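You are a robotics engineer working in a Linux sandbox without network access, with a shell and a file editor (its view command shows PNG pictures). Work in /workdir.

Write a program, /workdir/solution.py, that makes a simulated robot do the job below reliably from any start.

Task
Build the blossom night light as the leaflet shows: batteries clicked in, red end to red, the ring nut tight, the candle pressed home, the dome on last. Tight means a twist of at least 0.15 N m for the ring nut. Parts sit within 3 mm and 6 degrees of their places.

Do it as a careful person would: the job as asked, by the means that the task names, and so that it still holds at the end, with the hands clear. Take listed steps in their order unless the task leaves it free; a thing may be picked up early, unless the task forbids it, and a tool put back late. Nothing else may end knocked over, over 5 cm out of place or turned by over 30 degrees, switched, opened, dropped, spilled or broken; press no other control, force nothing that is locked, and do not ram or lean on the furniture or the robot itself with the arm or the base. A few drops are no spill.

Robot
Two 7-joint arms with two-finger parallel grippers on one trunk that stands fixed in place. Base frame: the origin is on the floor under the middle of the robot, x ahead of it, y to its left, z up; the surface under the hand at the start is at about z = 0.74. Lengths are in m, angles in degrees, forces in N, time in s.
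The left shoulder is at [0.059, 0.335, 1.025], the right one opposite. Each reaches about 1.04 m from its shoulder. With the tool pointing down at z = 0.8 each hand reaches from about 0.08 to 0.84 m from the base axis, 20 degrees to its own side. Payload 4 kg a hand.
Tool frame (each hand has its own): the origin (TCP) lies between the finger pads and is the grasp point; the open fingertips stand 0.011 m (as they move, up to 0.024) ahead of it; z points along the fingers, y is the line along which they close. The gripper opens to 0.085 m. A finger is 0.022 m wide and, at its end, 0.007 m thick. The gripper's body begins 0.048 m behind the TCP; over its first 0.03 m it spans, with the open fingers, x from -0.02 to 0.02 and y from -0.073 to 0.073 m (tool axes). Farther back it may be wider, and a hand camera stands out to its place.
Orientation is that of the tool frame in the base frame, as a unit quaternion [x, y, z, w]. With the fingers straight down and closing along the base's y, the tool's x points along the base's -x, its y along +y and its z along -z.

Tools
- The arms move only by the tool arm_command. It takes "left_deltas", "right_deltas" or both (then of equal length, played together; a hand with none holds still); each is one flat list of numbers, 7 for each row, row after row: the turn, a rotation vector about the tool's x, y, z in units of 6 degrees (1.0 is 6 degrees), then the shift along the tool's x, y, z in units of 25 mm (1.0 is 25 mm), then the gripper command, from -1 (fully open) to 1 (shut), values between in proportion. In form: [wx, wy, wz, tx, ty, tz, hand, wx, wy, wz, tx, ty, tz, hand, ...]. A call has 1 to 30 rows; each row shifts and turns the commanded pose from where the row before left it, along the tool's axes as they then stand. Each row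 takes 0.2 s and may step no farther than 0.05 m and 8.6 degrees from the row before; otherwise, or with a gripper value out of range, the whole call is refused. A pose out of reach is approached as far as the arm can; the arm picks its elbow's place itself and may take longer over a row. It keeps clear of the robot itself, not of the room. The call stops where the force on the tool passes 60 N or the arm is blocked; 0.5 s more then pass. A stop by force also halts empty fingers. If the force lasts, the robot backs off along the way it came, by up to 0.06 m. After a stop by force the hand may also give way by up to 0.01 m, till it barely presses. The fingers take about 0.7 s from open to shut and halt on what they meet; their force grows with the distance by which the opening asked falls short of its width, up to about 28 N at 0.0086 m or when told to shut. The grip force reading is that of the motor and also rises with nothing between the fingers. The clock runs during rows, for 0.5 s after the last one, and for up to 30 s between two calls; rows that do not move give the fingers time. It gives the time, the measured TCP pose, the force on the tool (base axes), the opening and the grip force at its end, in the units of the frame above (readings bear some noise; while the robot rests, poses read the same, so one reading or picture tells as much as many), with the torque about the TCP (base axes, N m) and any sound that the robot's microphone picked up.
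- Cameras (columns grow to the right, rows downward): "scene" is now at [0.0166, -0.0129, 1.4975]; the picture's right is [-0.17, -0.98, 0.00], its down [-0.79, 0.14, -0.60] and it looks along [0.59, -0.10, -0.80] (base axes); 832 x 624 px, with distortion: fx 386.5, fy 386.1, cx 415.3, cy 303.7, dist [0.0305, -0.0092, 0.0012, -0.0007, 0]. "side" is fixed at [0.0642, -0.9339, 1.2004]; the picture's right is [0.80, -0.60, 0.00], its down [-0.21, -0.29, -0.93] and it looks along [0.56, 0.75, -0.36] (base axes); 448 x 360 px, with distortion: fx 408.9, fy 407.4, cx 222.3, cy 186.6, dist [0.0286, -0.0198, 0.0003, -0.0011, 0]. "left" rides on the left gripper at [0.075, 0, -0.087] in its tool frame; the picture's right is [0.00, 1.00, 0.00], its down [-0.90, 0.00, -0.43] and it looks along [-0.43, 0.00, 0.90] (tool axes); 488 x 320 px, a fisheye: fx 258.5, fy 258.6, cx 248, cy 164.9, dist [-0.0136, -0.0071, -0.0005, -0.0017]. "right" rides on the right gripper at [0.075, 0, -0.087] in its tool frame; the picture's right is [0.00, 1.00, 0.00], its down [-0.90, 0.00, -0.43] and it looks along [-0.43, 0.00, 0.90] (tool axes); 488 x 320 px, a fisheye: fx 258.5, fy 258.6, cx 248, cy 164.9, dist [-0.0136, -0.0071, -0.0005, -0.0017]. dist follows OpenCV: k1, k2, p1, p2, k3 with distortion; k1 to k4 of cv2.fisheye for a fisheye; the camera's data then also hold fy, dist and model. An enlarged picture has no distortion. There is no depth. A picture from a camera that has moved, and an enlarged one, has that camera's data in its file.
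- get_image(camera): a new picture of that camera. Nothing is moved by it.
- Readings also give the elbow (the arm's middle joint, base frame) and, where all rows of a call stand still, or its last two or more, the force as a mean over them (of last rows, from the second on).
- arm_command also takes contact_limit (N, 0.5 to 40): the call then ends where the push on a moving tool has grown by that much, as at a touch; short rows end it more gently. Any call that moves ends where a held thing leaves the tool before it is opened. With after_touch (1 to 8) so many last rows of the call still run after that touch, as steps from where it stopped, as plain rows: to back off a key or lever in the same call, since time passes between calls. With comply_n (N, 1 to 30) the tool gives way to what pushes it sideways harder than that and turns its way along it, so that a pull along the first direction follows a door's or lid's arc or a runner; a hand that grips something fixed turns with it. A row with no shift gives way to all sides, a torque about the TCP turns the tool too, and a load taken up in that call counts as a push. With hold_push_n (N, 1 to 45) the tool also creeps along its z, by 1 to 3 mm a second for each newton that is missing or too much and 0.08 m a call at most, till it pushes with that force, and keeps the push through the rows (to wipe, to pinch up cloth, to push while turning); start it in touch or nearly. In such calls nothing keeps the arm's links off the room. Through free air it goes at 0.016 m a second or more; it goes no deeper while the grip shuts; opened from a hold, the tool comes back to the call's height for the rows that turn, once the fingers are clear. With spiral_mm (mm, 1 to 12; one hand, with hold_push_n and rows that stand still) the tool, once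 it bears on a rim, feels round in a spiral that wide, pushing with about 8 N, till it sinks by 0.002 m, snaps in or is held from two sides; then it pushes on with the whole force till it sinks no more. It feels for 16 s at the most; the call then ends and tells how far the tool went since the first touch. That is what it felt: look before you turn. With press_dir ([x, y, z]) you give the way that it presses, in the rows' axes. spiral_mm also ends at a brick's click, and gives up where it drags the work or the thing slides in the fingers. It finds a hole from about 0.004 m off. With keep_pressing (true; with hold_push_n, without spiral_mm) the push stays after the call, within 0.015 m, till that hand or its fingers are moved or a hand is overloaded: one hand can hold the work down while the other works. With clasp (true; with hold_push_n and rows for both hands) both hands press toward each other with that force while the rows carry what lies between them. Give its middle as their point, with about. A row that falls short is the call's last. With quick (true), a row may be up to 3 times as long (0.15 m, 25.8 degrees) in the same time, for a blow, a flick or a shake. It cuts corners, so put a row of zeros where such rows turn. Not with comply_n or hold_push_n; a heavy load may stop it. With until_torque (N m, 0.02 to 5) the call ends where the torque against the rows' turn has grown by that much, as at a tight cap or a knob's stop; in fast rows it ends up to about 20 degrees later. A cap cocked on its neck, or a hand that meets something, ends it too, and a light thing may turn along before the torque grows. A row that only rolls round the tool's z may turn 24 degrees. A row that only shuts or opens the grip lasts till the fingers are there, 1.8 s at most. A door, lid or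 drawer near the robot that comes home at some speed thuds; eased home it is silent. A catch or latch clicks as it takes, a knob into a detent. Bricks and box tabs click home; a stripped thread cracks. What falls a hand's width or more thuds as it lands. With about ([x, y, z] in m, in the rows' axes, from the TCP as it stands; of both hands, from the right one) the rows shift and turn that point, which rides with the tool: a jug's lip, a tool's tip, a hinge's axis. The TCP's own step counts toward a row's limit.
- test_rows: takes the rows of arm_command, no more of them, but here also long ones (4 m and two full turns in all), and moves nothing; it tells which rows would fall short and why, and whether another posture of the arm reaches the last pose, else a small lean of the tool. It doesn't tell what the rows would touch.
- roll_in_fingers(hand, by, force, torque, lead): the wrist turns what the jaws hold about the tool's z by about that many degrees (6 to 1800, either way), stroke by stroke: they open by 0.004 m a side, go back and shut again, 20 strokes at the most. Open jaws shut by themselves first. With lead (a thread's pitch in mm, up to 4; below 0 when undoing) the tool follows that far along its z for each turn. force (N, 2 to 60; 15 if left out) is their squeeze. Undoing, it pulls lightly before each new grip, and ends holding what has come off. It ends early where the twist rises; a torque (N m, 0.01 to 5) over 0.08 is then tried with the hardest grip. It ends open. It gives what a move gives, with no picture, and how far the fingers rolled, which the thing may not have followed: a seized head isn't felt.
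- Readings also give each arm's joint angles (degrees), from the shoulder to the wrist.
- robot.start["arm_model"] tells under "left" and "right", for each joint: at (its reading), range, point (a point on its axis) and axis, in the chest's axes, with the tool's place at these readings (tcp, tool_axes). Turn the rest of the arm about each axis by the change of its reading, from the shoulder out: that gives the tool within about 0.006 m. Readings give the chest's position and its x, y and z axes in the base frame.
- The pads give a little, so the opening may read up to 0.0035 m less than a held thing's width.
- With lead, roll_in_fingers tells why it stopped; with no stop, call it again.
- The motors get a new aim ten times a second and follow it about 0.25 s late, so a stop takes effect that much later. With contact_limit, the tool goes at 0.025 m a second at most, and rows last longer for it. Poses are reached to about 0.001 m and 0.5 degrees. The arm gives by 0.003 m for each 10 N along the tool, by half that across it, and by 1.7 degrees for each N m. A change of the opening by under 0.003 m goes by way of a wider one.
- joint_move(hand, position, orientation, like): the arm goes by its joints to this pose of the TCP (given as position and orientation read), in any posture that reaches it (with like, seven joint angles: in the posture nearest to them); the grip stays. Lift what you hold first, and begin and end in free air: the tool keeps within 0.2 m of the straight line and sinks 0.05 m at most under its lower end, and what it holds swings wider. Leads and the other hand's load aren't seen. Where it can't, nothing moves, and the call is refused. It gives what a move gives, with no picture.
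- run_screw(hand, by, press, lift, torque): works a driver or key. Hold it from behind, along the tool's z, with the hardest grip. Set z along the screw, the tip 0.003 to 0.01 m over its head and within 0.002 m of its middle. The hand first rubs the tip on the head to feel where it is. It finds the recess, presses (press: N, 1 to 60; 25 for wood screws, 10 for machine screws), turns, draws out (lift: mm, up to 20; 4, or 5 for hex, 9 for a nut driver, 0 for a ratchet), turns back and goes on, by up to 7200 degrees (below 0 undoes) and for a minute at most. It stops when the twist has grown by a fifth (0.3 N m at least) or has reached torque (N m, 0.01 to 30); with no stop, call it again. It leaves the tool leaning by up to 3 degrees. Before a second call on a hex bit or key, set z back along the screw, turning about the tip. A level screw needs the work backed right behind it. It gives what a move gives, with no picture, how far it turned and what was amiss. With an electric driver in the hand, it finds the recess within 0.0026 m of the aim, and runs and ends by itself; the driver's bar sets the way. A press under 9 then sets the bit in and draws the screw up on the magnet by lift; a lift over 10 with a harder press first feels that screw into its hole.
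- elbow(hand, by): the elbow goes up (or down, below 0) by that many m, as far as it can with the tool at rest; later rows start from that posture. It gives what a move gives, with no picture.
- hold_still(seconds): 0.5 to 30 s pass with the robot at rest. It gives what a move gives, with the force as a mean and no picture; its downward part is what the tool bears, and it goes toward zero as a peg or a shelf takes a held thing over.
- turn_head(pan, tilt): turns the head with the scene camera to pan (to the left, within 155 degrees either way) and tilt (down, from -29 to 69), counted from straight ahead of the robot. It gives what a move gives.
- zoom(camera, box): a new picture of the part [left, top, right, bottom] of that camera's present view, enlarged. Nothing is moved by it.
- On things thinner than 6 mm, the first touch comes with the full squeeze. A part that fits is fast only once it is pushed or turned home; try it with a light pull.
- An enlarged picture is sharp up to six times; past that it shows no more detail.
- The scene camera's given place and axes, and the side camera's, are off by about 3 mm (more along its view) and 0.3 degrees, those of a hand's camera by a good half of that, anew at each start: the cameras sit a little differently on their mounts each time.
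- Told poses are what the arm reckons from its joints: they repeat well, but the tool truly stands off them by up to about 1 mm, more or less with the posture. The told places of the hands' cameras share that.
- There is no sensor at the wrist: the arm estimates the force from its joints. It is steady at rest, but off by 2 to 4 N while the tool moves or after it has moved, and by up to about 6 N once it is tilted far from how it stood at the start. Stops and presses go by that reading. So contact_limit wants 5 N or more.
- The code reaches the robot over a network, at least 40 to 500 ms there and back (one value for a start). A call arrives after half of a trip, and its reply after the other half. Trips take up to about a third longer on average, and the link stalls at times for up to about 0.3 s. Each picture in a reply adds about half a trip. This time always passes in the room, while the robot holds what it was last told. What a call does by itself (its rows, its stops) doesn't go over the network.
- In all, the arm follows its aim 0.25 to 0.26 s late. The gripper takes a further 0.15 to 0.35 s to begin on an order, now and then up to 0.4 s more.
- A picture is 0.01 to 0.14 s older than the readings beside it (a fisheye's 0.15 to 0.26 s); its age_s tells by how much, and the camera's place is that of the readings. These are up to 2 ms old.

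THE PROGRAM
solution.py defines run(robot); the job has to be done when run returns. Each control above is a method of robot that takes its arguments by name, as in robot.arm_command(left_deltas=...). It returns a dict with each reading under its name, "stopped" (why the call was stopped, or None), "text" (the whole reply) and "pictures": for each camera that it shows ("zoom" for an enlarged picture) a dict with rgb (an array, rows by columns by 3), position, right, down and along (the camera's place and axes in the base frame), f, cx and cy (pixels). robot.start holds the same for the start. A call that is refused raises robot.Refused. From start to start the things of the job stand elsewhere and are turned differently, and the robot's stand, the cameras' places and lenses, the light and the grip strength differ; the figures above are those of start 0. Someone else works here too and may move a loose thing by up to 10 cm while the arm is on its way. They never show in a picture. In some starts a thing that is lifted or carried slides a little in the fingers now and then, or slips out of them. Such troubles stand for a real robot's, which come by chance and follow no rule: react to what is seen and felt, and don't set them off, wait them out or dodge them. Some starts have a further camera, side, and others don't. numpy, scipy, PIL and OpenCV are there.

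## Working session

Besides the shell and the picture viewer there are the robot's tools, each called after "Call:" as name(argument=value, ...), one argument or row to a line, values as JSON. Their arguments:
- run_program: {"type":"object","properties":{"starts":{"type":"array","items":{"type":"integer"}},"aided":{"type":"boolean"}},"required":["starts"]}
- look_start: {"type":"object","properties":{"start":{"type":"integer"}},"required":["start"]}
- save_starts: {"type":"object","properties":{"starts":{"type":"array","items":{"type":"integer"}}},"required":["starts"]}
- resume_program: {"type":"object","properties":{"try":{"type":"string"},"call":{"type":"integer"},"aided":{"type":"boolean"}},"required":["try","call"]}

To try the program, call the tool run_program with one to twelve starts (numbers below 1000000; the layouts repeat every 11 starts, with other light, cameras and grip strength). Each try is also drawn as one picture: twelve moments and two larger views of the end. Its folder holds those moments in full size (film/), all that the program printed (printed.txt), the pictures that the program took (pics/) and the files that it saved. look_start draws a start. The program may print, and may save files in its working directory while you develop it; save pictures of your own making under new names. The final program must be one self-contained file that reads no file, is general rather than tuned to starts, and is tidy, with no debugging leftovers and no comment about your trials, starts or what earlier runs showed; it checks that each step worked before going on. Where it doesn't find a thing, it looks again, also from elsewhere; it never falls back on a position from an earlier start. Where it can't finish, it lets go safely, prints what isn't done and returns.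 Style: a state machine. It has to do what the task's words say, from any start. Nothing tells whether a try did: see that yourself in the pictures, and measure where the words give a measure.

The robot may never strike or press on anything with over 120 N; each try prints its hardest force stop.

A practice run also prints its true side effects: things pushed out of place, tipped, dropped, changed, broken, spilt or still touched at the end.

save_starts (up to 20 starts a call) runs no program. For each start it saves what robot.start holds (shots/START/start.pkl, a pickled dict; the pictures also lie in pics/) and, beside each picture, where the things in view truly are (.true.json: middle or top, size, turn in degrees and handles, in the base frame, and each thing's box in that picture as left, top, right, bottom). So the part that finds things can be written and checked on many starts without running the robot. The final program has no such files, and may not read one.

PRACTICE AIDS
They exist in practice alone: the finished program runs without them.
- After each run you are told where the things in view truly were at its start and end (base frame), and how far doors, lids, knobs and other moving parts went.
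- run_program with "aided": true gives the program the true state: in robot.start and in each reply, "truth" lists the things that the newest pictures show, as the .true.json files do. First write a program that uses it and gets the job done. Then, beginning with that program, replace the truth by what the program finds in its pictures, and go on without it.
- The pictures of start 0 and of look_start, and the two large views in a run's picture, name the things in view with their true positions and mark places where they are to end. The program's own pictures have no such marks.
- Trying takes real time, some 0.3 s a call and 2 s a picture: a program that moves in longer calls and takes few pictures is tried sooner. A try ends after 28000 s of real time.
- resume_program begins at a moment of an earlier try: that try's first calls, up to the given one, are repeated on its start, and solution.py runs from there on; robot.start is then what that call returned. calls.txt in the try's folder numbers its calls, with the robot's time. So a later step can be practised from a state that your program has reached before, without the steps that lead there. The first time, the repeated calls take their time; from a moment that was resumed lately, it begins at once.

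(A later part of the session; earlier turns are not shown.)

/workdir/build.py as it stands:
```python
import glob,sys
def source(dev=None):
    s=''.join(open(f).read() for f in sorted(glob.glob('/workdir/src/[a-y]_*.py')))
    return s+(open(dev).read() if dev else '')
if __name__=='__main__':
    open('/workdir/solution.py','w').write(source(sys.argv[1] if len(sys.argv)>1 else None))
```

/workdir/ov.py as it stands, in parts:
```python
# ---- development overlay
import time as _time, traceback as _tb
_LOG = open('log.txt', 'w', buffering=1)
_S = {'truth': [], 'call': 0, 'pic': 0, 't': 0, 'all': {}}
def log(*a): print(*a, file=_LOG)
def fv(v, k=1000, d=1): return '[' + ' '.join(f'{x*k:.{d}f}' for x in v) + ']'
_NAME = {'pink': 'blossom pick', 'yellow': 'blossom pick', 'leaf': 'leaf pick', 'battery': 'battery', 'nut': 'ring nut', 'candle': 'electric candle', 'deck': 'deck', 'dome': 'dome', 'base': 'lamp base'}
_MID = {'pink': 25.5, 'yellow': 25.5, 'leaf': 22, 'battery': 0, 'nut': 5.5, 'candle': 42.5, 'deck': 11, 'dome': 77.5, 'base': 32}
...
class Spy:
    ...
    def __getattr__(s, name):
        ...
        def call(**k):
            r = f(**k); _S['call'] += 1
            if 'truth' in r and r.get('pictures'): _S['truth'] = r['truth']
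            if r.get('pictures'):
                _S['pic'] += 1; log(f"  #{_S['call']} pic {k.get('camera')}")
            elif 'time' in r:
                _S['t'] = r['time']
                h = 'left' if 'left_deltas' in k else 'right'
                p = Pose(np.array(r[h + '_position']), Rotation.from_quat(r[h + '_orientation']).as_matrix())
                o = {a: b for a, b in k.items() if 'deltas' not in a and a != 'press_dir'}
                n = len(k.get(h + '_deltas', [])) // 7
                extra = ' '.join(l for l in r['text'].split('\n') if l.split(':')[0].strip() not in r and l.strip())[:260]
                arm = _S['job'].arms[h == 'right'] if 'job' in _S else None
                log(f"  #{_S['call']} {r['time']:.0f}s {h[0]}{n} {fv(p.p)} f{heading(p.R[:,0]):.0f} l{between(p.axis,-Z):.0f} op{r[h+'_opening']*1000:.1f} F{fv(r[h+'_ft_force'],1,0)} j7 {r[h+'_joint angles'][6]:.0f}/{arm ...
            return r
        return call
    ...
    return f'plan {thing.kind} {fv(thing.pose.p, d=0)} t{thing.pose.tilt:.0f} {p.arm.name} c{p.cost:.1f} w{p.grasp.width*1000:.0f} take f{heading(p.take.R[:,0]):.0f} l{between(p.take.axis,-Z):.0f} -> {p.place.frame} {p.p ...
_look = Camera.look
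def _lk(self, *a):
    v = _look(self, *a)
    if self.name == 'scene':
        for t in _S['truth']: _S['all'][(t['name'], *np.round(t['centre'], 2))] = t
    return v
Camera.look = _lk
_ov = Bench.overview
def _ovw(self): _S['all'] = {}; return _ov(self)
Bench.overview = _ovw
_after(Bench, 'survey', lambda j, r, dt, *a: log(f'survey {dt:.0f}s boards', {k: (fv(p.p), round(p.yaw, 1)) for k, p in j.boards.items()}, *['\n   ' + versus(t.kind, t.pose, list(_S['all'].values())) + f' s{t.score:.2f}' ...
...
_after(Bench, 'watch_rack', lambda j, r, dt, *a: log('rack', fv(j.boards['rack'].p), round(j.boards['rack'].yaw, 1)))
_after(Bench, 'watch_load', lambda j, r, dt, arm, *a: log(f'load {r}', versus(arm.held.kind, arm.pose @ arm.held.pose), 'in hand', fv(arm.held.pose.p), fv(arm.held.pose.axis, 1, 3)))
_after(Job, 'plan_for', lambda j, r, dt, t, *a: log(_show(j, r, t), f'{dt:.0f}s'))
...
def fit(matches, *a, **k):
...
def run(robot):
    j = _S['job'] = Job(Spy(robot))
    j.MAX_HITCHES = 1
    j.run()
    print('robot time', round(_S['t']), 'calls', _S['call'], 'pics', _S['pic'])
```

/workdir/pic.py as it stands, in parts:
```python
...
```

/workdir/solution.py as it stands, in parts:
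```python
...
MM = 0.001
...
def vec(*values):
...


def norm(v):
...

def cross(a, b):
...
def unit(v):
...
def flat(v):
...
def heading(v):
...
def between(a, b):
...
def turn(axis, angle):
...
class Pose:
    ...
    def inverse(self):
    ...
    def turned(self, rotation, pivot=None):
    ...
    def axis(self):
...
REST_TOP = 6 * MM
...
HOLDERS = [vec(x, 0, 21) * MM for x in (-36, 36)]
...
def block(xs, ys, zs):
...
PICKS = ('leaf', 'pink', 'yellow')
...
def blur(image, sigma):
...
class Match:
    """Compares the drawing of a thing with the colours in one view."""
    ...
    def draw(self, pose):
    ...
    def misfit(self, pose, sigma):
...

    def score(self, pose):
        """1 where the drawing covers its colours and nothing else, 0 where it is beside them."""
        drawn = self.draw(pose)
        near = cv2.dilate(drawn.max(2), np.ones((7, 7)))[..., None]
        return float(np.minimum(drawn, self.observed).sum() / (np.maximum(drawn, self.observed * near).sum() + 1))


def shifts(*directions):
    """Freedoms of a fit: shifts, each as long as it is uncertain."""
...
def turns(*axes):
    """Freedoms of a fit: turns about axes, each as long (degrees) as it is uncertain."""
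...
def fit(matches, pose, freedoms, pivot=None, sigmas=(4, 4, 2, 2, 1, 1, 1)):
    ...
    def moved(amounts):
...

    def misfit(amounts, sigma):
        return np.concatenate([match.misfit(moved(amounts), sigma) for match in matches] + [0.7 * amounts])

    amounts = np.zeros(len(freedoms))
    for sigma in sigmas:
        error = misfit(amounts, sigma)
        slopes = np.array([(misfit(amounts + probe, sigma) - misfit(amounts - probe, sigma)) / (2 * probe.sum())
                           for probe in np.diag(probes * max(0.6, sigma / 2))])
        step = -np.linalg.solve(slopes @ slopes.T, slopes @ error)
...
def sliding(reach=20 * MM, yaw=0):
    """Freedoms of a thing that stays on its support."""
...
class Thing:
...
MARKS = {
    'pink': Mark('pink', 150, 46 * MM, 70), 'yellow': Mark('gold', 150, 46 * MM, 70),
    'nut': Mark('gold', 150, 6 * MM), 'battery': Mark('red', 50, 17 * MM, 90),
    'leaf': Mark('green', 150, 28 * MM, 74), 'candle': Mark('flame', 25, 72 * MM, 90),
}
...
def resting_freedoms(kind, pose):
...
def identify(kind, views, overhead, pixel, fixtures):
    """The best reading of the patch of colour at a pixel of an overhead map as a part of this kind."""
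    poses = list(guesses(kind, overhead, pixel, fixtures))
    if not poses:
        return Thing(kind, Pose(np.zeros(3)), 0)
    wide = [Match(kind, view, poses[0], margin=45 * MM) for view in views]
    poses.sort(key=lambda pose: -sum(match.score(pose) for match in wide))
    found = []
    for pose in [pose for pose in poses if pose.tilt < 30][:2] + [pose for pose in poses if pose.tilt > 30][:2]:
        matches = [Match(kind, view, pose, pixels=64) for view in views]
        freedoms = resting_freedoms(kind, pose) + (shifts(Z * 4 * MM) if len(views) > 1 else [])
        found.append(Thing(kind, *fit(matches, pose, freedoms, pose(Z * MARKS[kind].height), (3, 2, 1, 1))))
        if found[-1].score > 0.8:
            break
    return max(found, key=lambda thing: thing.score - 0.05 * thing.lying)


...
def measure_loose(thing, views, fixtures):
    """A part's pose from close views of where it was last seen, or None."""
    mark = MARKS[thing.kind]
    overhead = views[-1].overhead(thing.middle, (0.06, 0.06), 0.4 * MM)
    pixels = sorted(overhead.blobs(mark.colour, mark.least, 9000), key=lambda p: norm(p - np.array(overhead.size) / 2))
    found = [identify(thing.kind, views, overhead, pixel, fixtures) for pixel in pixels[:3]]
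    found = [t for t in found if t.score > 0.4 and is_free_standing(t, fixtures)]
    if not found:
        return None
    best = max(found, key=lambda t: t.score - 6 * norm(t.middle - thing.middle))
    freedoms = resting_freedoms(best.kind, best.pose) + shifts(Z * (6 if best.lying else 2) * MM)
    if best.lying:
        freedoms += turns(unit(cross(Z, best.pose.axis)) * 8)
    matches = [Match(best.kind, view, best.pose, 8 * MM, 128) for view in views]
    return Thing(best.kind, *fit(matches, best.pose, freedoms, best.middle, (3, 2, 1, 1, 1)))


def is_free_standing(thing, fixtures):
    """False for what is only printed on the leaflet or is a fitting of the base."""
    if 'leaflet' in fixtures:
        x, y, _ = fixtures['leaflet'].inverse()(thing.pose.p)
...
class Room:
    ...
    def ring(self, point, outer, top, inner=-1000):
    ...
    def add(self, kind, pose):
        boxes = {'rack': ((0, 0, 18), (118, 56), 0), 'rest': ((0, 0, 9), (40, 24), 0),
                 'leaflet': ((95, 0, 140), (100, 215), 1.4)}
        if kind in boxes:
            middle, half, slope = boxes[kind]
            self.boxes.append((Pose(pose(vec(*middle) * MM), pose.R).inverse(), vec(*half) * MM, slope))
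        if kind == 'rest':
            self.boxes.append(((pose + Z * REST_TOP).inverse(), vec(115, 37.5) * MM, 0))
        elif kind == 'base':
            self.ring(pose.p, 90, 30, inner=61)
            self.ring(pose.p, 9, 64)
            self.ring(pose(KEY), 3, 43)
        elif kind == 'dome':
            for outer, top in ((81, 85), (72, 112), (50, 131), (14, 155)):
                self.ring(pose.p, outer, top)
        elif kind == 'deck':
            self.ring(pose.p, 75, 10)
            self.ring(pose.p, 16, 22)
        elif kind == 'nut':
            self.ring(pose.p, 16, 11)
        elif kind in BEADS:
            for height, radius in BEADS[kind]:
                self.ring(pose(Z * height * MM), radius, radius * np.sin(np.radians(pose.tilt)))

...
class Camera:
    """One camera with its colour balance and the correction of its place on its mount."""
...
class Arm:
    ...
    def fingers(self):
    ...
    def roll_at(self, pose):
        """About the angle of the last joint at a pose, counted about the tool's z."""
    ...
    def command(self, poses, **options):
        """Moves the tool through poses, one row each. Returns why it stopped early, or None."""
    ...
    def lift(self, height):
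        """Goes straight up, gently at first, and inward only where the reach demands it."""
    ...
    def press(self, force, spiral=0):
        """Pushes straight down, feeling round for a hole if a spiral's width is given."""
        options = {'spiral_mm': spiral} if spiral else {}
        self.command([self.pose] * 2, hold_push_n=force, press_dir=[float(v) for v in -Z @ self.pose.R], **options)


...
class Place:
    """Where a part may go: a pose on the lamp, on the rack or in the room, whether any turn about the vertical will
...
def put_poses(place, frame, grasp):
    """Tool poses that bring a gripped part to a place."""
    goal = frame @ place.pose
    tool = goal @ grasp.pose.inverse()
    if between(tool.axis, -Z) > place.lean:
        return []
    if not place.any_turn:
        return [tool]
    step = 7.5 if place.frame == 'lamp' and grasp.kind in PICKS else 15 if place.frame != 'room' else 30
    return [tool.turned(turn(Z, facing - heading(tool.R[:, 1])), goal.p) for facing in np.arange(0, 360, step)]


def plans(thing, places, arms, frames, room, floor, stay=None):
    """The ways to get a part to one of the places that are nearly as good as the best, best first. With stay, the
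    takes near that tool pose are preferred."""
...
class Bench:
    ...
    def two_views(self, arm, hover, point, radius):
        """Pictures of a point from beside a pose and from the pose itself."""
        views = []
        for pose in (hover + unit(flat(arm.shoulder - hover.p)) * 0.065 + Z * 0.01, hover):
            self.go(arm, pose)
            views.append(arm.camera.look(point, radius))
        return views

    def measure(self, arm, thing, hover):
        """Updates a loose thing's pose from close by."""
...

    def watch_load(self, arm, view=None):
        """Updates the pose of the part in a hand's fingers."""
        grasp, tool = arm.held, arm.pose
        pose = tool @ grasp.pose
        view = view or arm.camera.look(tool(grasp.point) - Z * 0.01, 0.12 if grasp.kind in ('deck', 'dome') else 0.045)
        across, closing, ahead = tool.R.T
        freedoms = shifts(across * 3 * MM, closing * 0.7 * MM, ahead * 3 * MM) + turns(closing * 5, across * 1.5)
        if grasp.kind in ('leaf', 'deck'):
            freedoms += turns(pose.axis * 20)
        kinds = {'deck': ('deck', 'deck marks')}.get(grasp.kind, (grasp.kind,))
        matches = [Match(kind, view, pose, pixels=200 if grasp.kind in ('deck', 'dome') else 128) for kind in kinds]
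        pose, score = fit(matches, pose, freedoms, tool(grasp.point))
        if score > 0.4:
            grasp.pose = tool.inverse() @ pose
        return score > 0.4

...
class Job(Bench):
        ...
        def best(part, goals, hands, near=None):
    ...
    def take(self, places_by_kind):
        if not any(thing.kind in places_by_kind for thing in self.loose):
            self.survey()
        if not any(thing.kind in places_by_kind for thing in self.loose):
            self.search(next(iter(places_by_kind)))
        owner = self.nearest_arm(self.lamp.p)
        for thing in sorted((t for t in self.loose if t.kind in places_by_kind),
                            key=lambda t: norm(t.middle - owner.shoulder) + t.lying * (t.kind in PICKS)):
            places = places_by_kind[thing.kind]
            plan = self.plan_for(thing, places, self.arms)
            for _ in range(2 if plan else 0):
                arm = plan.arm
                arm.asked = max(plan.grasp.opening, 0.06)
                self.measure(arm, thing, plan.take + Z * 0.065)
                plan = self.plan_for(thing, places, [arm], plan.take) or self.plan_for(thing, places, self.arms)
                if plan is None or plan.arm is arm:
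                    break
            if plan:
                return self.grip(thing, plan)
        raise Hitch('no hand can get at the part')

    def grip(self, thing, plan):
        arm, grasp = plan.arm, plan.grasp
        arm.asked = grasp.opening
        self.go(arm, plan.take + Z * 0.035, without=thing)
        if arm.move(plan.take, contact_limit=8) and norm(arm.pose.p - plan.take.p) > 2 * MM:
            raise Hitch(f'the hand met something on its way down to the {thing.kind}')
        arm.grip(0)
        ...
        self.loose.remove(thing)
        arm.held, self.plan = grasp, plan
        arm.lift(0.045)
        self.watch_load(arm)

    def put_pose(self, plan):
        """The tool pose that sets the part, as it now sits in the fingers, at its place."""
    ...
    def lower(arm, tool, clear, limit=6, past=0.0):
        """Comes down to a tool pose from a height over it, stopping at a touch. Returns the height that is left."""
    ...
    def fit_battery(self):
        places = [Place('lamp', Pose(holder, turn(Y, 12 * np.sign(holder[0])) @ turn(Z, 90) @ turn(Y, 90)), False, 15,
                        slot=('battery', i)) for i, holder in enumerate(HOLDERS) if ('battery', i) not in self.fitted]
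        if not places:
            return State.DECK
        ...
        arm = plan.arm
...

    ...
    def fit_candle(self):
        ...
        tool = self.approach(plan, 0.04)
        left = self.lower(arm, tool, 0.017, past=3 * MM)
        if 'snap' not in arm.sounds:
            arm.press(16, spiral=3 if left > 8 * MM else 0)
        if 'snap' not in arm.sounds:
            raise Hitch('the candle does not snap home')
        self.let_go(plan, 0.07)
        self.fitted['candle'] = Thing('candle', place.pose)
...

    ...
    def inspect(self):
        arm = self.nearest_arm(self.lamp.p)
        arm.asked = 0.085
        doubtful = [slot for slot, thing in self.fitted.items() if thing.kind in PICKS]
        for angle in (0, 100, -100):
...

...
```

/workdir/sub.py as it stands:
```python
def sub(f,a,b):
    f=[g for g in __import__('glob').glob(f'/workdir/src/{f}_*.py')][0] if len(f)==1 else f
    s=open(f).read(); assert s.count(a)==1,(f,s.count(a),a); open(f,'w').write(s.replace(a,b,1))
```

View /workdir/v/a.png

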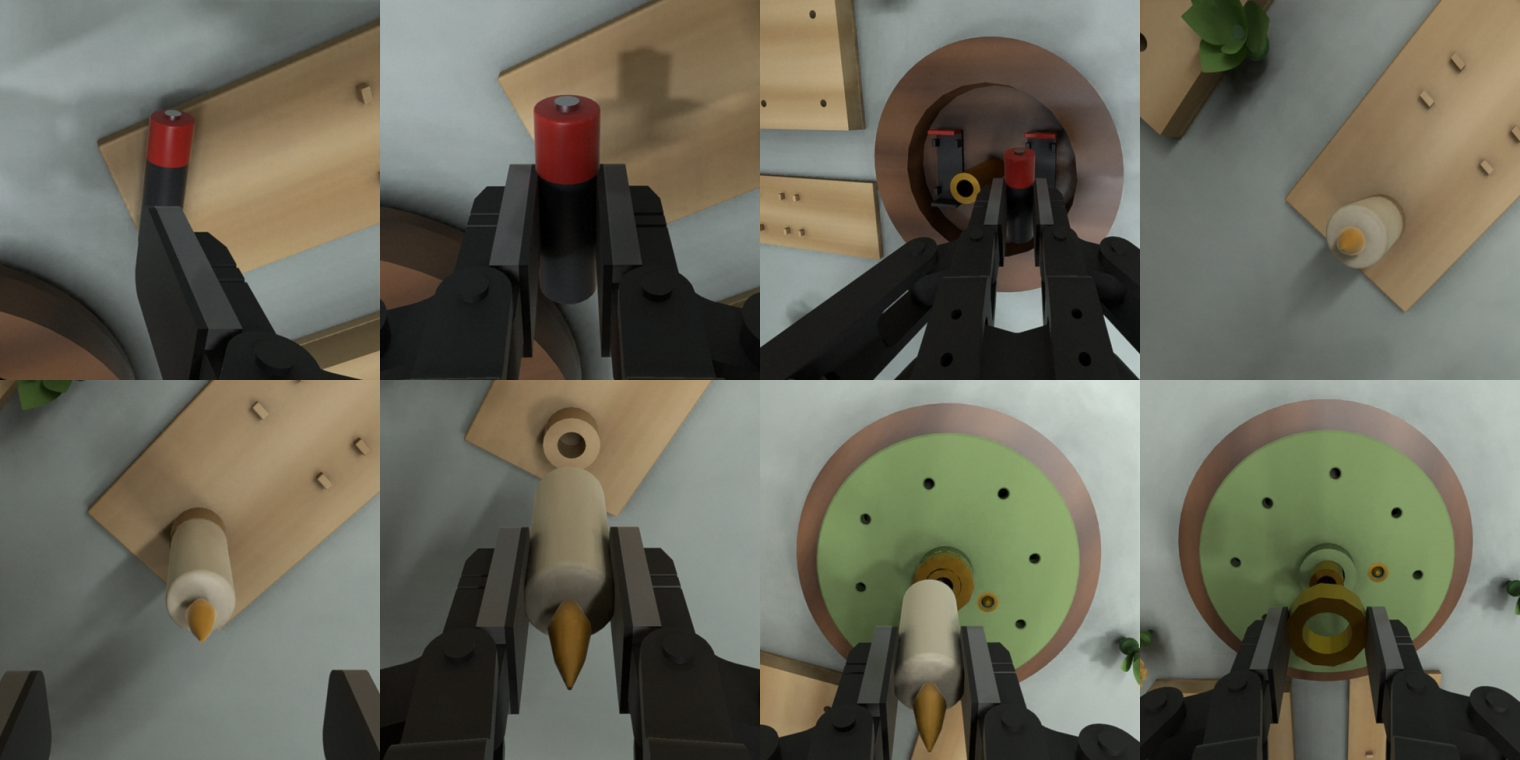

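```bash
cd /workdir; python3 - <<'E'
from sub import sub
# priors
sub('c','''    def misfit(amounts, sigma):
        return np.concatenate([match.misfit(moved(amounts), sigma) for match in matches] + [0.7 * amounts])

    amounts = np.zeros(len(freedoms))
    for sigma in sigmas:
        error = misfit(amounts, sigma)
''','''    def misfit(amounts, sigma):
        return np.concatenate([match.misfit(moved(amounts), sigma) for match in matches] + [doubt * amounts])

    amounts = np.zeros(len(freedoms))
    for sigma in sigmas:
        doubt = max(match.doubt(moved(amounts), sigma) for match in matches) + 0.1
        error = misfit(amounts, sigma)
''')
sub('c','''    def score(self, pose):''','''    def doubt(self, pose, sigma):
        """The misfit that is to be expected from an outline that is off by a third of a millimetre."""
        edges = np.gradient(blur(self.draw(pose), sigma), axis=(0, 1))
        return norm(np.ravel(edges)) * 0.25 * MM / self.step

    def score(self, pose):''')
sub('d','''    freedoms = resting_freedoms(best.kind, best.pose) + shifts(Z * (6 if best.lying else 2) * MM)
    if best.lying:
        freedoms += turns(unit(cross(Z, best.pose.axis)) * 8)
    matches = [Match(best.kind, view, best.pose, 8 * MM, 128) for view in views]
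    return Thing(best.kind, *fit(matches, best.pose, freedoms, best.middle, (3, 2, 1, 1, 1)))
''','''    matches = [Match(best.kind, view, best.pose, 8 * MM, 128) for view in views]
    freedoms = resting_freedoms(best.kind, best.pose)
    resting = Thing(best.kind, *fit(matches, best.pose, freedoms, best.middle, (3, 2, 1, 1, 1)))
    freedoms += shifts(Z * 5 * MM) + turns(X * 8, Y * 8)
    propped = Thing(best.kind, *fit(matches, resting.pose, freedoms, best.middle, (3, 2, 1, 1, 1)))
    return propped if propped.score > resting.score + (0.03 if best.lying and best.kind in PICKS else 0.1) else resting
''')
sub('d','''        freedoms = resting_freedoms(kind, pose) + (shifts(Z * 4 * MM) if len(views) > 1 else [])
        found.append(Thing(kind, *fit(matches, pose, freedoms, pose(Z * MARKS[kind].height), (3, 2, 1, 1))))
''','''        pivot = pose(Z * MARKS[kind].height)
        found.append(Thing(kind, *fit(matches, pose, resting_freedoms(kind, pose), pivot, (3, 2, 1, 1))))
''')
sub('h','''        """Pictures of a point from beside a pose and from the pose itself."""
        views = []
        for pose in (hover + unit(flat(arm.shoulder - hover.p)) * 0.065 + Z * 0.01, hover):
''','''        """Pictures of a point from a pose and, before that, with the camera rolled round to one side."""
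        views = []
        for pose in (hover.turned(turn(hover.axis, -70 if arm.roll_at(hover) > 0 else 70)), hover):
''')
sub('i','''                arm.asked = max(plan.grasp.opening, 0.06)
                self.measure(arm, thing, plan.take + Z * 0.065)''','''                arm.asked = 0.085
                self.measure(arm, thing, plan.take + Z * 0.035 + plan.take.axis * -0.025)''')
sub('h','''    def watch_load(self, arm, view=None):
        """Updates the pose of the part in a hand's fingers."""''','''    def watch_load(self, arm, view=None, lifted=True):
        """Updates the pose of the part in a hand's fingers. Once lifted, it can only have slid down or swung."""''')
sub('h','''        freedoms = shifts(across * 3 * MM, closing * 0.7 * MM, ahead * 3 * MM) + turns(closing * 5, across * 1.5)
''','''        if lifted:
            freedoms = shifts(across * 0.4 * MM, closing * 0.4 * MM, Z * 2 * MM) + turns(closing * 3, across * 0.7)
        else:
            freedoms = sliding(1.5 * MM) + turns(closing * 0.5, across * 0.5, Z * 1)
''')
sub('h',"        across, closing, ahead = tool.R.T\n","        across, closing, _ = tool.R.T\n")
sub('i','''        arm.held, self.plan = grasp, plan
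        arm.lift(0.045)
        self.watch_load(arm)
''','''        arm.held, self.plan = grasp, plan
        grasp.pose = grasp.pose + (plan.take.p[2] - arm.pose.p[2]) * (Z @ arm.pose.R)
        self.watch_load(arm, lifted=False)
        arm.lift(0.045)
''')
sub('e','''        boxes = {'rack': ((0, 0, 18), (118, 56), 0), 'rest': ((0, 0, 9), (40, 24), 0),
                 'leaflet': ((95, 0, 140), (100, 215), 1.4)}''','''        boxes = {'rack': ((0, 0, 18), (118, 56), 0), 'rest': ((0, 0, 6), (115, 37.5), 0),
                 'leaflet': ((95, 0, 140), (100, 215), 1.4)}''')
sub('e','''            self.boxes.append(((pose + Z * REST_TOP).inverse(), vec(115, 37.5) * MM, 0))
''','''            self.ring(pose(X * 90 * MM), 11, 20)
            for peg in block((-35, -17, 17, 35), (-18, 18), (0,)):
                self.ring(pose(peg), 3, 10)
''')
# battery roll
sub('g','''    tool = goal @ grasp.pose.inverse()
    if between(tool.axis, -Z) > place.lean:
        return []
    if not place.any_turn:
        return [tool]
''','''    tool = goal @ grasp.pose.inverse()
    if grasp.kind == 'battery':
        local = tool.axis @ goal.R
        plumb = heading(-Z @ goal.R) - heading(local)
        tools = [tool.turned(turn(goal.axis, plumb + roll), goal.p) for roll in (0, 12, -12)]
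        return [tool for tool in tools if between(tool.axis, -Z) <= place.lean]
    if between(tool.axis, -Z) > place.lean:
        return []
    if not place.any_turn:
        return [tool]
''')
sub('i','''        places = [Place('lamp', Pose(holder, turn(Y, 12 * np.sign(holder[0])) @ turn(Z, 90) @ turn(Y, 90)), False, 15,
                        slot=('battery', i)) for i, holder in enumerate(HOLDERS) if ('battery', i) not in self.fitted]''',
'''        places = [Place('lamp', Pose(holder, turn(X, -90)), False, 15, slot=('battery', i))
                  for i, holder in enumerate(HOLDERS) if ('battery', i) not in self.fitted]''')
sub('f','''        self.command([self.pose] * 2, hold_push_n''','''        self.command([self.pose] * (2 if spiral else 8), hold_push_n''')
sub('i','''        left = self.lower(arm, tool, 0.017, past=3 * MM)
        if 'snap' not in arm.sounds:
            arm.press(16, spiral=3 if left > 8 * MM else 0)
        if 'snap' not in arm.sounds:
            raise Hitch''','''        self.lower(arm, tool, 0.017, past=3 * MM)
        for force, spiral in ((15, 3), (20, 0), (26, 0)):
            if 'snap' not in arm.sounds:
                arm.press(force, spiral)
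        if 'snap' not in arm.sounds:
            raise Hitch''')
E
python3 - <<'E'
from sub import sub
sub('ov.py','''                extra = ' '.join(l for l in r['text'].split('\\n') if l.split(':')[0].strip() not in r and l.strip())[:260]''',
'''                extra = ' '.join(l for l in r['text'].split('\\n') if (l.split(':')[0].strip() not in r or 'heard' in l) and l.strip())
                extra = _re.sub(r'stopped in row (\\d+) \\(\\w+ hand\\): ', r'STOP\\1 ', extra); extra = _re.sub(r'; the commanded pose (is now the measured one|now lies on[^.]*\\.?)', '', extra).replace('the force on the tool changed by as much as was asked', 'touch')[:200]
                o = ' '.join(f'{a[:4]}{b}' for a, b in o.items())''')
sub('ov.py',"import time as _time,","import re as _re, pickle as _pk, time as _time,")
sub('ov.py','''{o or ''} {r['stopped'] or ''} {extra}")''','''{o} {extra or r['stopped'] or ''}")''')
sub('ov.py','''    v = _look(self, *a)
''','''    v = _look(self, *a)
    j = _S['job']; P = lambda p: p and (p.p, p.R); arm = {a.name: a for a in j.arms}.get(self.name)
    v.call = _S['call']
    _dump('view', call=v.call, cam=self.name, pose=P(v.pose), f=v.focal, c=v.centre, balance=self.balance, hidden=v.hidden, truth=_S['truth'], tool=P(v.mount), opening=arm and arm.opening,
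          held=arm and arm.held and (arm.held.kind, P(arm.held.pose), arm.held.point, arm.held.width), lamp=P(j.lamp), boards={k: P(p) for k, p in j.boards.items()},
          fitted={k: (t.kind, P(t.pose)) for k, t in j.fitted.items()}, loose=[(t.kind, P(t.pose)) for t in j.loose], why=[f.name for f in _tb.extract_stack()][-6:-1],
          arms={k: x for k, x in j.readings.items() if k.startswith(('left_', 'right_'))}, point=a[0])
''')
sub('ov.py','''_look = Camera.look''','''_DUMP = open('cases.pkl', 'wb')
def _dump(what, **k): _pk.dump(dict(what=what, **k), _DUMP); _DUMP.flush()
def inhand(arm):
    ts = [t for t in _S['truth'] if t['name'] == _NAME[arm.held.kind]]
    if not ts: return ''
    t = min(ts, key=lambda t: norm(np.array(t['centre']) - arm.pose.p))
    return 'TRUEin ' + fv(arm.pose.inverse()(t['centre']))
_look = Camera.look''')
sub('ov.py',''''in hand', fv(arm.held.pose.p), fv(arm.held.pose.axis, 1, 3)))''',''''in', fv(arm.held.pose(Z * _MID[arm.held.kind] * MM)), fv(arm.held.pose.axis[:2], 57.3), inhand(arm)))''')
sub('ov.py','''    j.MAX_HITCHES = 1
''','''    j.MAX_HITCHES = HITCHES
    for name, state in SKIP.items(): setattr(j, name, lambda state=state: getattr(State, state))
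''')
sub('ov.py','''_LOG = open''','''HITCHES = 2
SKIP = {}
_LOG = open''')
E
cat > lg.sh <<'E'
#!/bin/bash
# lg.sh run from to [width]
grep -v -e ' pic ' -e '^    fit' runs/$1/log.txt | sed -e 's/  */ /g' -e 's/ F\[[^]]*\] j7 [^ ]* *$//' | awk -v a="$2" -v b="$3" '/^ #/{n=substr($1,2)+0} n>=a&&n<=b' | cut -c1-${4:-190}
E
python3 t_plan.py 7 9 | tail -4; python3 build.py ov.py; sed -i "s/^SKIP = {}/SKIP = {'fit_nut': 'CANDLE'}/" solution.py
```

```text
7 survey 6.0 14 [array([0.9554, 1.    , 0.9393], dtype=float32), array([0.9646, 1.    , 0.9372], dtype=float32)]
    battery(0.80,0.09) l c2.7 t16->room t16 | battery(0.34,-0.00) r c2.9 t0->lamp t12 | battery(0.85,0.07) l c9.5 t32->room t0 | battery(0.34,-0.00) r c3.1 t0->lamp t12 | deck(0.49,-0.43) r c0.5 t0->lamp t0 | nut(0.41,-0.30) r c0.3 t0->lamp t0 | candle(0.52,0.14) r c0.1 t0->lamp t0 | leaf(0.34,0.15) r c0.1 t0->lamp t0 | leaf(0.51,0.20) r c0.2 t0->lamp t0 | leaf(0.60,0.26) l c0.6 t0->lamp t0 | NONE leaf[ 0.7339 -0.3462  0.7434] | pink(0.42,0.02) r c0.5 t0->lamp t0 | yellow(0.73,-0.21) r c0.4 t0->lamp t0 | pink(0.71,-0.06) l c3.6 t16->lamp t16 | yellow(0.68,0.19) l c4.0 t16->lamp t16 | dome(0.70,-0.52) r c0.1 t0->lamp t0
9 survey 5.4 14 [array([0.9285, 1.    , 0.9374], dtype=float32), array([0.9566, 1.    , 0.9481], dtype=float32)]
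    battery(0.58,0.09) r c6.5 t8->lamp t14 | battery(0.61,0.25) l c1.4 t8->room t8 4s | battery(0.34,-0.00) r c0.1 t0->room t0 5s | battery(0.34,-0.09) r c0.1 t0->room t0 5s | battery(0.34,-0.00) r c0.1 t0->room t0 5s | deck(0.45,-0.21) r c0.4 t0->lamp t0 | nut(0.56,-0.08) r c0.3 t0->lamp t0 | candle(0.59,0.18) r c0.8 t8->lamp t8 | leaf(0.44,0.19) r c0.2 t0->lamp t0 | leaf(0.70,0.29) l c2.7 t16->lamp t16 | leaf(0.79,0.19) l c1.3 t8->rack t8 | leaf(0.67,-0.00) r c0.3 t0->lamp t0 | leaf(0.83,0.13) l c3.1 t16->rack t16 | leaf(0.67,-0.00) r c0.9 t8->lamp t8 | yellow(0.46,-0.06) l c3.6 t16->lamp t16 | pink(0.44,0.09) r c3.5 t8->lamp t8 | yellow(0.60,0.33) l c0.1 t0->rack t0 | yellow(0.67,-0.00) r c3.8 t8->lamp t8 | pink(0.93,0.20) l c8.9 t32->rack t32 | pink(0.67,-0.00) r c4.6 t16->lamp t16 | dome(0.65,-0.46) r c0.8 t8->lamp t8
```

```bash
cd /workdir; python3 - <<'E'
from sub import sub
sub('g',"for roll in (0, 12, -12)]","for roll in (0, 6, -6, 12, -12)]")
sub('i',"Pose(holder, turn(X, -90)), False, 15,","Pose(holder, turn(X, -90)), False, 27,")
E
python3 t_plan.py 9 | tail -1 | cut -c1-200; python3 build.py ov.py; sed -i "s/^SKIP = {}/SKIP = {'fit_nut': 'CANDLE'}/" solution.py
```

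```text
    battery(0.58,0.09) r c6.5 t8->lamp t14 | battery(0.61,0.25) l c1.4 t8->room t8 | battery(0.34,-0.00) r c5.2 t16->lamp t17 | deck(0.45,-0.21) r c0.4 t0->lamp t0 | nut(0.56,-0.08) r c0.3 t0->lamp t0
```

Call:
run_program(
  starts=[1,3,6,8],
  aided=true,
)

```text
start 1: the program ran to its end; ended at 475 s after 252 calls; force stops 0; side effects: none; picture: runs/015_start1/film.png
truly, at the start (base frame, m): lamp base middle [0.582, -0.044, 0.772], turned -88.0 degrees; deck middle [0.47, -0.293, 0.751], turned 163.0 degrees; leaf pick middle [0.773, 0.285, 0.762], turned 170.0 degrees; blossom pick middle [0.616, 0.1, 0.774], turned 43.0 degrees; leaf pick middle [0.719, 0.045, 0.762], turned -7.0 degrees; blossom pick middle [0.438, 0.367, 0.766], turned 118.0 degrees; leaf pick middle [0.723, -0.133, 0.762], turned 28.0 degrees; blossom pick middle [0.827, 0.226, 0.766], turned 166.0 degrees; leaf pick middle [0.684, 0.227, 0.77], turned -90.0 degrees; blossom pick middle [0.627, 0.4, 0.766], turned 102.0 degrees; dome middle [0.694, -0.363, 0.817], turned -84.0 degrees; battery middle [0.406, 0.07, 0.747], turned -144.0 degrees; battery middle [0.379, 0.283, 0.747], turned -5.0 degrees; ring nut middle [0.515, 0.173, 0.751], turned -29.0 degrees; electric candle middle [0.515, 0.285, 0.791], turned 90.0 degrees; night light leaflet middle [0.87, -0.05, 0.873], turned -90.0 degrees
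truly, at the end (base frame, m): lamp base middle [0.595, -0.08, 0.772], turned -86.0 degrees; deck middle [0.596, -0.08, 0.781], turned -86.0 degrees; leaf pick middle [0.592, -0.027, 0.792], turned 133.0 degrees; blossom pick middle [0.616, 0.1, 0.774], turned 43.0 degrees; leaf pick middle [0.542, -0.084, 0.792], turned -28.0 degrees; blossom pick middle [0.438, 0.367, 0.766], turned 118.0 degrees; leaf pick middle [0.649, -0.077, 0.792], turned 20.0 degrees; blossom pick middle [0.827, 0.226, 0.766], turned 166.0 degrees; leaf pick middle [0.691, -0.245, 0.762], turned 95.0 degrees; blossom pick middle [0.627, 0.4, 0.766], turned 102.0 degrees; dome middle [0.694, -0.363, 0.817], turned -84.0 degrees; battery middle [0.592, -0.044, 0.761], turned -86.0 degrees; battery middle [0.598, -0.116, 0.762], turned -85.0 degrees; ring nut middle [0.514, 0.172, 0.751], turned -28.0 degrees; electric candle middle [0.595, -0.079, 0.835], turned 75.0 degrees
While clicking in the batteries: the lamp is not where it was
While planting the leaves: the leaf pick does not find its hole
While planting the leaves: the leaf pick does not stand in its hole
While planting the leaves: the fingers did not close on the leaf
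Not done: planting the leaves, planting the blossoms, checking the picks, setting the dome on.
robot time 475 calls 252 pics 91

start 3: the program crashed; ended at 557 s after 346 calls; force stops 0; side effects: none; picture: runs/015_start3/film.png
truly, at the start (base frame, m): lamp base middle [0.644, -0.202, 0.772], turned -86.0 degrees; deck middle [0.524, -0.431, 0.751], turned 63.0 degrees; leaf pick middle [0.748, 0.24, 0.762], turned 59.0 degrees; blossom pick middle [0.677, 0.215, 0.766], turned 166.0 degrees; leaf pick middle [0.83, 0.059, 0.762], turned -18.0 degrees; blossom pick middle [0.403, 0.128, 0.766], turned -173.0 degrees; leaf pick middle [0.496, -0.142, 0.762], turned -4.0 degrees; blossom pick middle [0.717, -0.345, 0.766], turned -33.0 degrees; leaf pick middle [0.424, -0.101, 0.762], turned 97.0 degrees; blossom pick middle [0.436, -0.215, 0.766], turned -79.0 degrees; dome middle [0.745, -0.475, 0.817], turned -90.0 degrees; battery middle [0.783, -0.006, 0.747], turned -163.0 degrees; battery middle [0.626, 0.242, 0.747], turned 3.0 degrees; ring nut middle [0.559, 0.207, 0.745], turned -130.0 degrees; electric candle middle [0.565, 0.135, 0.791], turned 90.0 degrees; cell rest middle [0.565, 0.045, 0.75], turned -90.0 degrees
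truly, at the end (base frame, m): lamp base middle [0.645, -0.198, 0.772], turned -86.0 degrees; deck middle [0.645, -0.198, 0.781], turned -84.0 degrees; leaf pick middle [0.651, -0.251, 0.792], turned 80.0 degrees; blossom pick middle [0.606, -0.166, 0.796], turned 59.0 degrees; leaf pick middle [0.592, -0.203, 0.792], turned -41.0 degrees; blossom pick middle [0.613, -0.236, 0.796], turned -157.0 degrees; leaf pick middle [0.64, -0.144, 0.792], turned 12.0 degrees; blossom pick middle [0.684, -0.23, 0.796], turned -115.0 degrees; leaf pick middle [0.699, -0.192, 0.792], turned 46.0 degrees; blossom pick middle [0.677, -0.158, 0.796], turned -30.0 degrees; dome middle [0.745, -0.475, 0.817], turned -90.0 degrees; battery middle [0.643, -0.162, 0.761], turned -88.0 degrees; battery middle [0.647, -0.234, 0.761], turned -86.0 degrees; ring nut middle [0.559, 0.207, 0.745], turned -130.0 degrees; electric candle middle [0.645, -0.198, 0.835], turned 63.0 degrees
While clicking in the batteries: the lamp is not where it was
While planting the blossoms: the lamp is not where it was
While planting the blossoms: the base is not to be seen
Traceback (most recent call last):
  File "solution.py", line 1915, in run
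    j.run()
    ~~~~~^^
  File "solution.py", line 1440, in run
    self.recover()
    ~~~~~~~~~~~~^^
  File "solution.py", line 1904, in g
    try: return f(self)
                ~^^^^^^
  File "solution.py", line 1460, in recover
    self.survey()
    ~~~~~~~~~~~^^
  File "solution.py", line 1854, in g
    t0 = _time.process_time(); r = f(self, *a, **k)
                                   ~^^^^^^^^^^^^^^^
  File "solution.py", line 1238, in survey
    self.lamp = self.spot_lamp(overhead, area)
                ~~~~~~~~~~~~~~^^^^^^^^^^^^^^^^
  File "solution.py", line 1267, in spot_lamp
    return deck and self.read_lamp([overhead], upright(level(deck.p, TABLE), self.lamp.yaw), 180)
                                                                             ^^^^^^^^^^^^^
AttributeError: 'NoneType' object has no attribute 'yaw'

start 6: the program ran to its end; ended at 168 s after 87 calls; force stops 0; side effects: none; picture: runs/015_start6/film.png
truly, at the start (base frame, m): lamp base middle [0.617, -0.096, 0.772], turned -91.0 degrees; deck middle [0.537, -0.389, 0.751], turned -72.0 degrees; leaf pick middle [0.638, 0.211, 0.762], turned -135.0 degrees; blossom pick middle [0.767, 0.294, 0.766], turned 146.0 degrees; leaf pick middle [0.481, -0.057, 0.762], turned 13.0 degrees; blossom pick middle [0.751, -0.018, 0.766], turned -31.0 degrees; leaf pick middle [0.777, 0.163, 0.762], turned -85.0 degrees; blossom pick middle [0.843, 0.17, 0.766], turned 39.0 degrees; leaf pick middle [0.695, -0.231, 0.762], turned -49.0 degrees; blossom pick middle [0.423, 0.117, 0.766], turned 147.0 degrees; dome middle [0.737, -0.364, 0.817], turned -87.0 degrees; battery middle [0.54, 0.037, 0.753], turned 64.0 degrees; battery middle [0.584, 0.327, 0.747], turned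 105.0 degrees; ring nut middle [0.475, 0.297, 0.745], turned 153.0 degrees; electric candle middle [0.559, 0.226, 0.791], turned 90.0 degrees; cell rest middle [0.559, 0.136, 0.75], turned -90.0 degrees
truly, at the end (base frame, m): lamp base middle [0.62, -0.073, 0.772], turned -93.0 degrees; deck middle [0.537, -0.389, 0.751], turned -72.0 degrees; leaf pick middle [0.638, 0.211, 0.762], turned -135.0 degrees; blossom pick middle [0.767, 0.294, 0.766], turned 146.0 degrees; leaf pick middle [0.481, -0.057, 0.762], turned 13.0 degrees; blossom pick middle [0.751, -0.018, 0.766], turned -31.0 degrees; leaf pick middle [0.777, 0.163, 0.762], turned -85.0 degrees; blossom pick middle [0.843, 0.17, 0.766], turned 39.0 degrees; leaf pick middle [0.695, -0.231, 0.762], turned -49.0 degrees; blossom pick middle [0.423, 0.117, 0.766], turned 147.0 degrees; dome middle [0.737, -0.364, 0.817], turned -87.0 degrees; battery middle [0.618, -0.108, 0.762], turned -93.0 degrees; battery middle [0.379, 0.476, 0.747], turned 119.0 degrees; ring nut middle [0.475, 0.297, 0.745], turned 153.0 degrees; electric candle middle [0.559, 0.226, 0.791], turned 90.0 degrees; cell rest middle [0.559, 0.136, 0.75], turned -90.0 degrees
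While clicking in the batteries: the lamp is not where it was
While clicking in the batteries: the lamp is not where it was
While clicking in the batteries: the battery left the fingers
While clearing the left hand: the battery left the fingers
Not done: clicking in the batteries, setting the deck on the base, setting the ring nut on the post, tightening the ring nut, pressing the candle home, planting the leaves, planting the blossoms, checking the picks, setting the dome on.
robot time 168 calls 87 pics 37

start 8: the program ran to its end; ended at 548 s after 296 calls; force stops 0; side effects: none; picture: runs/015_start8/film.png
truly, at the start (base frame, m): lamp base middle [0.625, -0.1, 0.772], turned -90.0 degrees; deck middle [0.507, -0.336, 0.751], turned -159.0 degrees; leaf pick middle [0.664, 0.359, 0.762], turned 38.0 degrees; blossom pick middle [0.753, 0.244, 0.766], turned -20.0 degrees; leaf pick middle [0.451, -0.093, 0.762], turned 19.0 degrees; blossom pick middle [0.761, -0.037, 0.766], turned 28.0 degrees; leaf pick middle [0.716, -0.23, 0.762], turned -89.0 degrees; blossom pick middle [0.665, 0.051, 0.774], turned -87.0 degrees; leaf pick middle [0.559, 0.322, 0.762], turned -58.0 degrees; blossom pick middle [0.424, 0.191, 0.766], turned -105.0 degrees; dome middle [0.736, -0.376, 0.817], turned -90.0 degrees; battery middle [0.476, 0.299, 0.747], turned 130.0 degrees; battery middle [0.489, 0.086, 0.747], turned -50.0 degrees; ring nut middle [0.816, 0.171, 0.745], turned 171.0 degrees; electric candle middle [0.567, 0.221, 0.791], turned 89.0 degrees; cell rest middle [0.566, 0.131, 0.75], turned -91.0 degrees
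truly, at the end (base frame, m): lamp base middle [0.62, -0.103, 0.772], turned -87.0 degrees; deck middle [0.621, -0.102, 0.781], turned -87.0 degrees; leaf pick middle [0.675, -0.099, 0.792], turned 15.0 degrees; blossom pick middle [0.753, 0.244, 0.766], turned -20.0 degrees; leaf pick middle [0.617, -0.049, 0.792], turned 19.0 degrees; blossom pick middle [0.359, 0.367, 0.751], turned -118.0 degrees; leaf pick middle [0.624, -0.156, 0.792], turned -77.0 degrees; blossom pick middle [0.496, -0.099, 0.766], turned 55.0 degrees; leaf pick middle [0.567, -0.106, 0.792], turned -66.0 degrees; blossom pick middle [0.654, -0.065, 0.796], turned 165.0 degrees; dome middle [0.736, -0.376, 0.817], turned -90.0 degrees; battery middle [0.618, -0.067, 0.762], turned -87.0 degrees; battery middle [0.622, -0.138, 0.762], turned -84.0 degrees; ring nut middle [0.816, 0.171, 0.745], turned 171.0 degrees; electric candle middle [0.621, -0.103, 0.835], turned 74.0 degrees
While planting the blossoms: the pink pick does not stand in its hole
While planting the blossoms: the left arm did not get where it was sent (None)
While planting the blossoms: the yellow pick does not find its hole
Not done: planting the blossoms, checking the picks, setting the dome on.
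robot time 548 calls 296 pics 102
```

```bash
cd /workdir; for r in 1 3 6; do echo "--- $r"; grep -n -B9 -m1 '!!!' runs/015_start$r/log.txt | cut -c1-170; done; ./lg.sh 015_start6 55 90 170
```

```text
--- 1
132-lamp 0s base [580.1 -42.7 772.0] y-88.1 t0.0 h0 ERR [-1.9 1.3 0.0] true y-89 t0 | 
133-    fit battery 0.79
134-load True battery [583.1 -78.0 822.3] y78.4 t87.0 h2 ERR [0.1 0.0 2.3] true y-87 t12 in [-0.1 -0.7 19.3] [57.2 -0.4] TRUEin [-0.2 -0.2 21.5]
135-  #61 114s r3 [582.3 -83.6 796.2] f2 l13 op13.9 F[2 -0 0] j7 -34/-26  
136-  #62 116s r7 [583.7 -84.5 783.3] f2 l13 op13.9 F[2 -3 0] j7 -33/-25 cont14 stopped in row 7 (right hand): the force on the tool changed by as much as was asked; the 
137-  #63 118s r5 [582.6 -83.4 823.1] f2 l12 op13.9 F[2 -1 -6] j7 -33/-26  
138-  #64 119s r3 [583.6 -83.7 840.2] f2 l13 op13.9 F[2 -2 -5] j7 -32/-25  
139-  #65 pic right
140-    fit base 0.11
141:!!! Hitch('the lamp is not where it was')
--- 3
93-  #39 74s l1 [778.9 0.0 767.5] f-46 l16 op13.9 F[0 -2 -1] j7 18/19  
94-  #40 pic left
95-    fit battery 0.82
96-load True battery [781.3 -2.1 747.0] y102.5 t90.4 h-45 ERR [-1.7 1.9 -0.0] true y-135 t1 in [-2.6 -0.2 20.6] [55.0 -0.4] TRUEin [-0.0 -0.0 21.3]
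97-  #41 76s l5 [779.1 -0.3 812.3] f-46 l16 op13.9 F[1 -2 -4] j7 18/20  
98-  #42 79s l12 [637.0 -164.0 843.9] f5 l18 op13.9 F[1 -1 -1] j7 -55/-60  
99-  #43 80s l1 [637.2 -163.2 839.6] f5 l17 op13.9 F[1 0 -1] j7 -54/-60  
100-  #44 pic left
101-    fit base 0.30
102:!!! Hitch('the lamp is not where it was')
--- 6
132-lamp 0s base [613.8 -94.5 772.0] y-94.3 t0.0 h0 ERR [-3.2 1.5 0.0] true y-91 t0 | 
133-    fit battery 0.77
134-load True battery [617.5 -58.4 821.4] y-89.0 t89.7 h-1 ERR [-0.5 0.6 -1.6] true y-91 t12 in [0.2 -0.5 21.3] [-57.3 0.4] TRUEin [-0.3 -1.4 19.9]
135-  #61 116s l3 [617.9 -53.9 797.8] f175 l12 op14.1 F[-1 0 1] j7 140/148  
136-  #62 118s l7 [616.6 -54.2 783.2] f176 l12 op14.1 F[-2 1 0] j7 139/148 cont14 stopped in row 7 (left hand): the force on the tool changed by as much as was asked; the
137-  #63 120s l5 [617.3 -54.0 825.5] f175 l12 op14.1 F[0 -0 0] j7 140/148  
138-  #64 121s l3 [617.4 -54.0 839.4] f175 l12 op14.1 F[-1 -0 0] j7 140/148  
139-  #65 pic left
140-    fit base 0.20
141:!!! Hitch('the lamp is not where it was')
 #55 106s l2 [584.0 330.0 767.5] f13 l0 op28.3 F[-1 -1 -0] j7 24/-36 cont8 
 #56 107s l1 [584.1 329.9 767.7] f13 l0 op14.1
load True battery [584.2 331.0 747.0] y-2.8 t90.2 h-166 ERR [0.2 3.0 0.0] true y103 t0 in [0.3 -1.1 20.7] [-57.3 0.4] TRUEin [-0.6 1.8 20.7]
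 #58 109s l5 [584.7 329.8 812.3] f13 l0 op14.1
 #59 114s l24 [617.8 -53.4 842.1] f179 l12 op14.1
lamp 0s base [613.8 -94.5 772.0] y-94.3 t0.0 h0 ERR [-3.2 1.5 0.0] true y-91 t0 | 
load True battery [617.5 -58.4 821.4] y-89.0 t89.7 h-1 ERR [-0.5 0.6 -1.6] true y-91 t12 in [0.2 -0.5 21.3] [-57.3 0.4] TRUEin [-0.3 -1.4 19.9]
 #61 116s l3 [617.9 -53.9 797.8] f175 l12 op14.1
 #62 118s l7 [616.6 -54.2 783.2] f176 l12 op14.1 F[-2 1 0] j7 139/148 cont14 stopped in row 7 (left hand): the force on the tool changed by as much as was asked; the comm
 #63 120s l5 [617.3 -54.0 825.5] f175 l12 op14.1
 #64 121s l3 [617.4 -54.0 839.4] f175 l12 op14.1
!!! Hitch('the lamp is not where it was')
=== recover at 121s call 65
 #66 123s l5 [617.0 -53.6 899.9] f175 l12 op14.1
 #67 130s l30 [305.7 542.4 1051.8] f23 l1 op14.1
 #68 132s l2 [275.0 600.3 1052.5] f40 l0 op14.1
 #69 133s l1 [270.1 600.1 1050.6] f40 l0 op14.1
survey 5s boards {'rack': ('[701.5 146.9 740.0]', 89.7), 'rest': ('[559.8 137.0 740.0]', 90.1), 'leaflet': ('[826.3 -101.8 740.0]', -0.0)} 
 deck [536.5 -387.3 751.0] y-72.0 t0.0 h0 ERR [-0.5 1.7 0.0] true y-72 t0 s1.00 
 dome [736.9 -362.6 817.5] y0.0 t0.0 h0 ERR [-0.1 1.4 0.5] true y-87 t0 s1.00 
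 yellow [422.8 119.3 765.5] y0.0 t0.0 h0 ERR [-0.2 2.3 -0.5] true y147 t0 s0.89 
 pink [767.9 295.8 765.5] y0.0 t0.0 h0 ERR [0.9 1.8 -0.5] true y146 t0 s0.87 
 pink [843.9 171.4 765.5] y0.0 t0.0 h0 ERR [0.9 1.4 -0.5] true y39 t0 s0.85 
 yellow [751.0 -16.7 765.5] y0.0 t0.0 h0 ERR [-0.0 1.3 -0.5] true y-31 t0 s0.85 
 nut [475.7 299.1 745.5] y0.0 t0.0 h0 ERR [0.7 2.1 0.5] true y153 t0 s0.83 
 leaf [641.7 213.8 762.0] y103.9 t0.0 h0 ERR [3.7 2.8 0.0] true y-135 t0 s0.75 
 leaf [484.1 -55.5 762.0] y12.2 t0.0 h0 ERR [3.1 1.5 0.0] true y13 t0 s0.75 
 candle [562.6 228.9 790.5] y0.0 t0.0 h0 ERR [3.6 2.9 -0.5] true y90 t0 s0.74 
 leaf [793.5 167.6 749.1] y86.9 t73.1 h13 ERR [16.5 4.6 -12.9] true y-85 t0 s0.69 
 leaf [699.5 -230.6 762.0] y72.8 t0.0 h0 ERR [4.5 0.4 0.0] true y-49 t0 s0.61 
 base [615.7 -82.1 772.0] y-92.7 t0.0 h0 ERR [-1.3 1.9 0.0] true y-91 t0 s1.00
=== fit_battery at 133s call 75
 #76 146s l30 [620.1 -38.9 932.2] f177 l12 op14.1
 #77 147s l4 [620.0 -38.7 840.1] f177 l12 op14.1
 #78 148s l1 [617.8 -41.9 840.7] f177 l12 op14.1
lamp 0s base [616.1 -83.5 772.0] y-94.7 t0.0 h0 ERR [-0.9 0.5 0.0] true y-91 t0 | 
load True battery [617.5 -46.7 821.2] y-92.5 t89.9 h-3 ERR [-1.5 0.3 -0.8] true y-93 t12 in [-0.0 -0.7 20.1] [-57.3 0.4] TRUEin [-1.6 -1.1 19.3]
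 #80 150s l3 [619.8 -42.6 797.3] f175 l12 op14.1
 #81 152s l7 [619.1 -42.7 782.4] f175 l12 op14.1 F[-1 -0 -1] j7 138/150 cont14 stopped in row 7 (left hand): the force on the tool changed by as much as was asked; the co
 #82 153s l5 [620.0 -43.0 825.8] f175 l12 op14.1
 #83 154s l3 [618.8 -42.5 838.6] f175 l12 op14.1
!!! Hitch('the lamp is not where it was')
=== recover at 154s call 84
 #85 156s l6 [618.6 -43.0 898.4] f175 l12 op14.1
 #86 164s l30 [300.4 538.2 1050.2] f24 l1 op0.0 F[-0 -0 0] j7 20/0 heard: thud
!!! Hitch('the battery left the fingers')
=== finish at 164s call 86
 #87 168s l18 [339.5 330.5 806.9] f24 l1 op0.0
```

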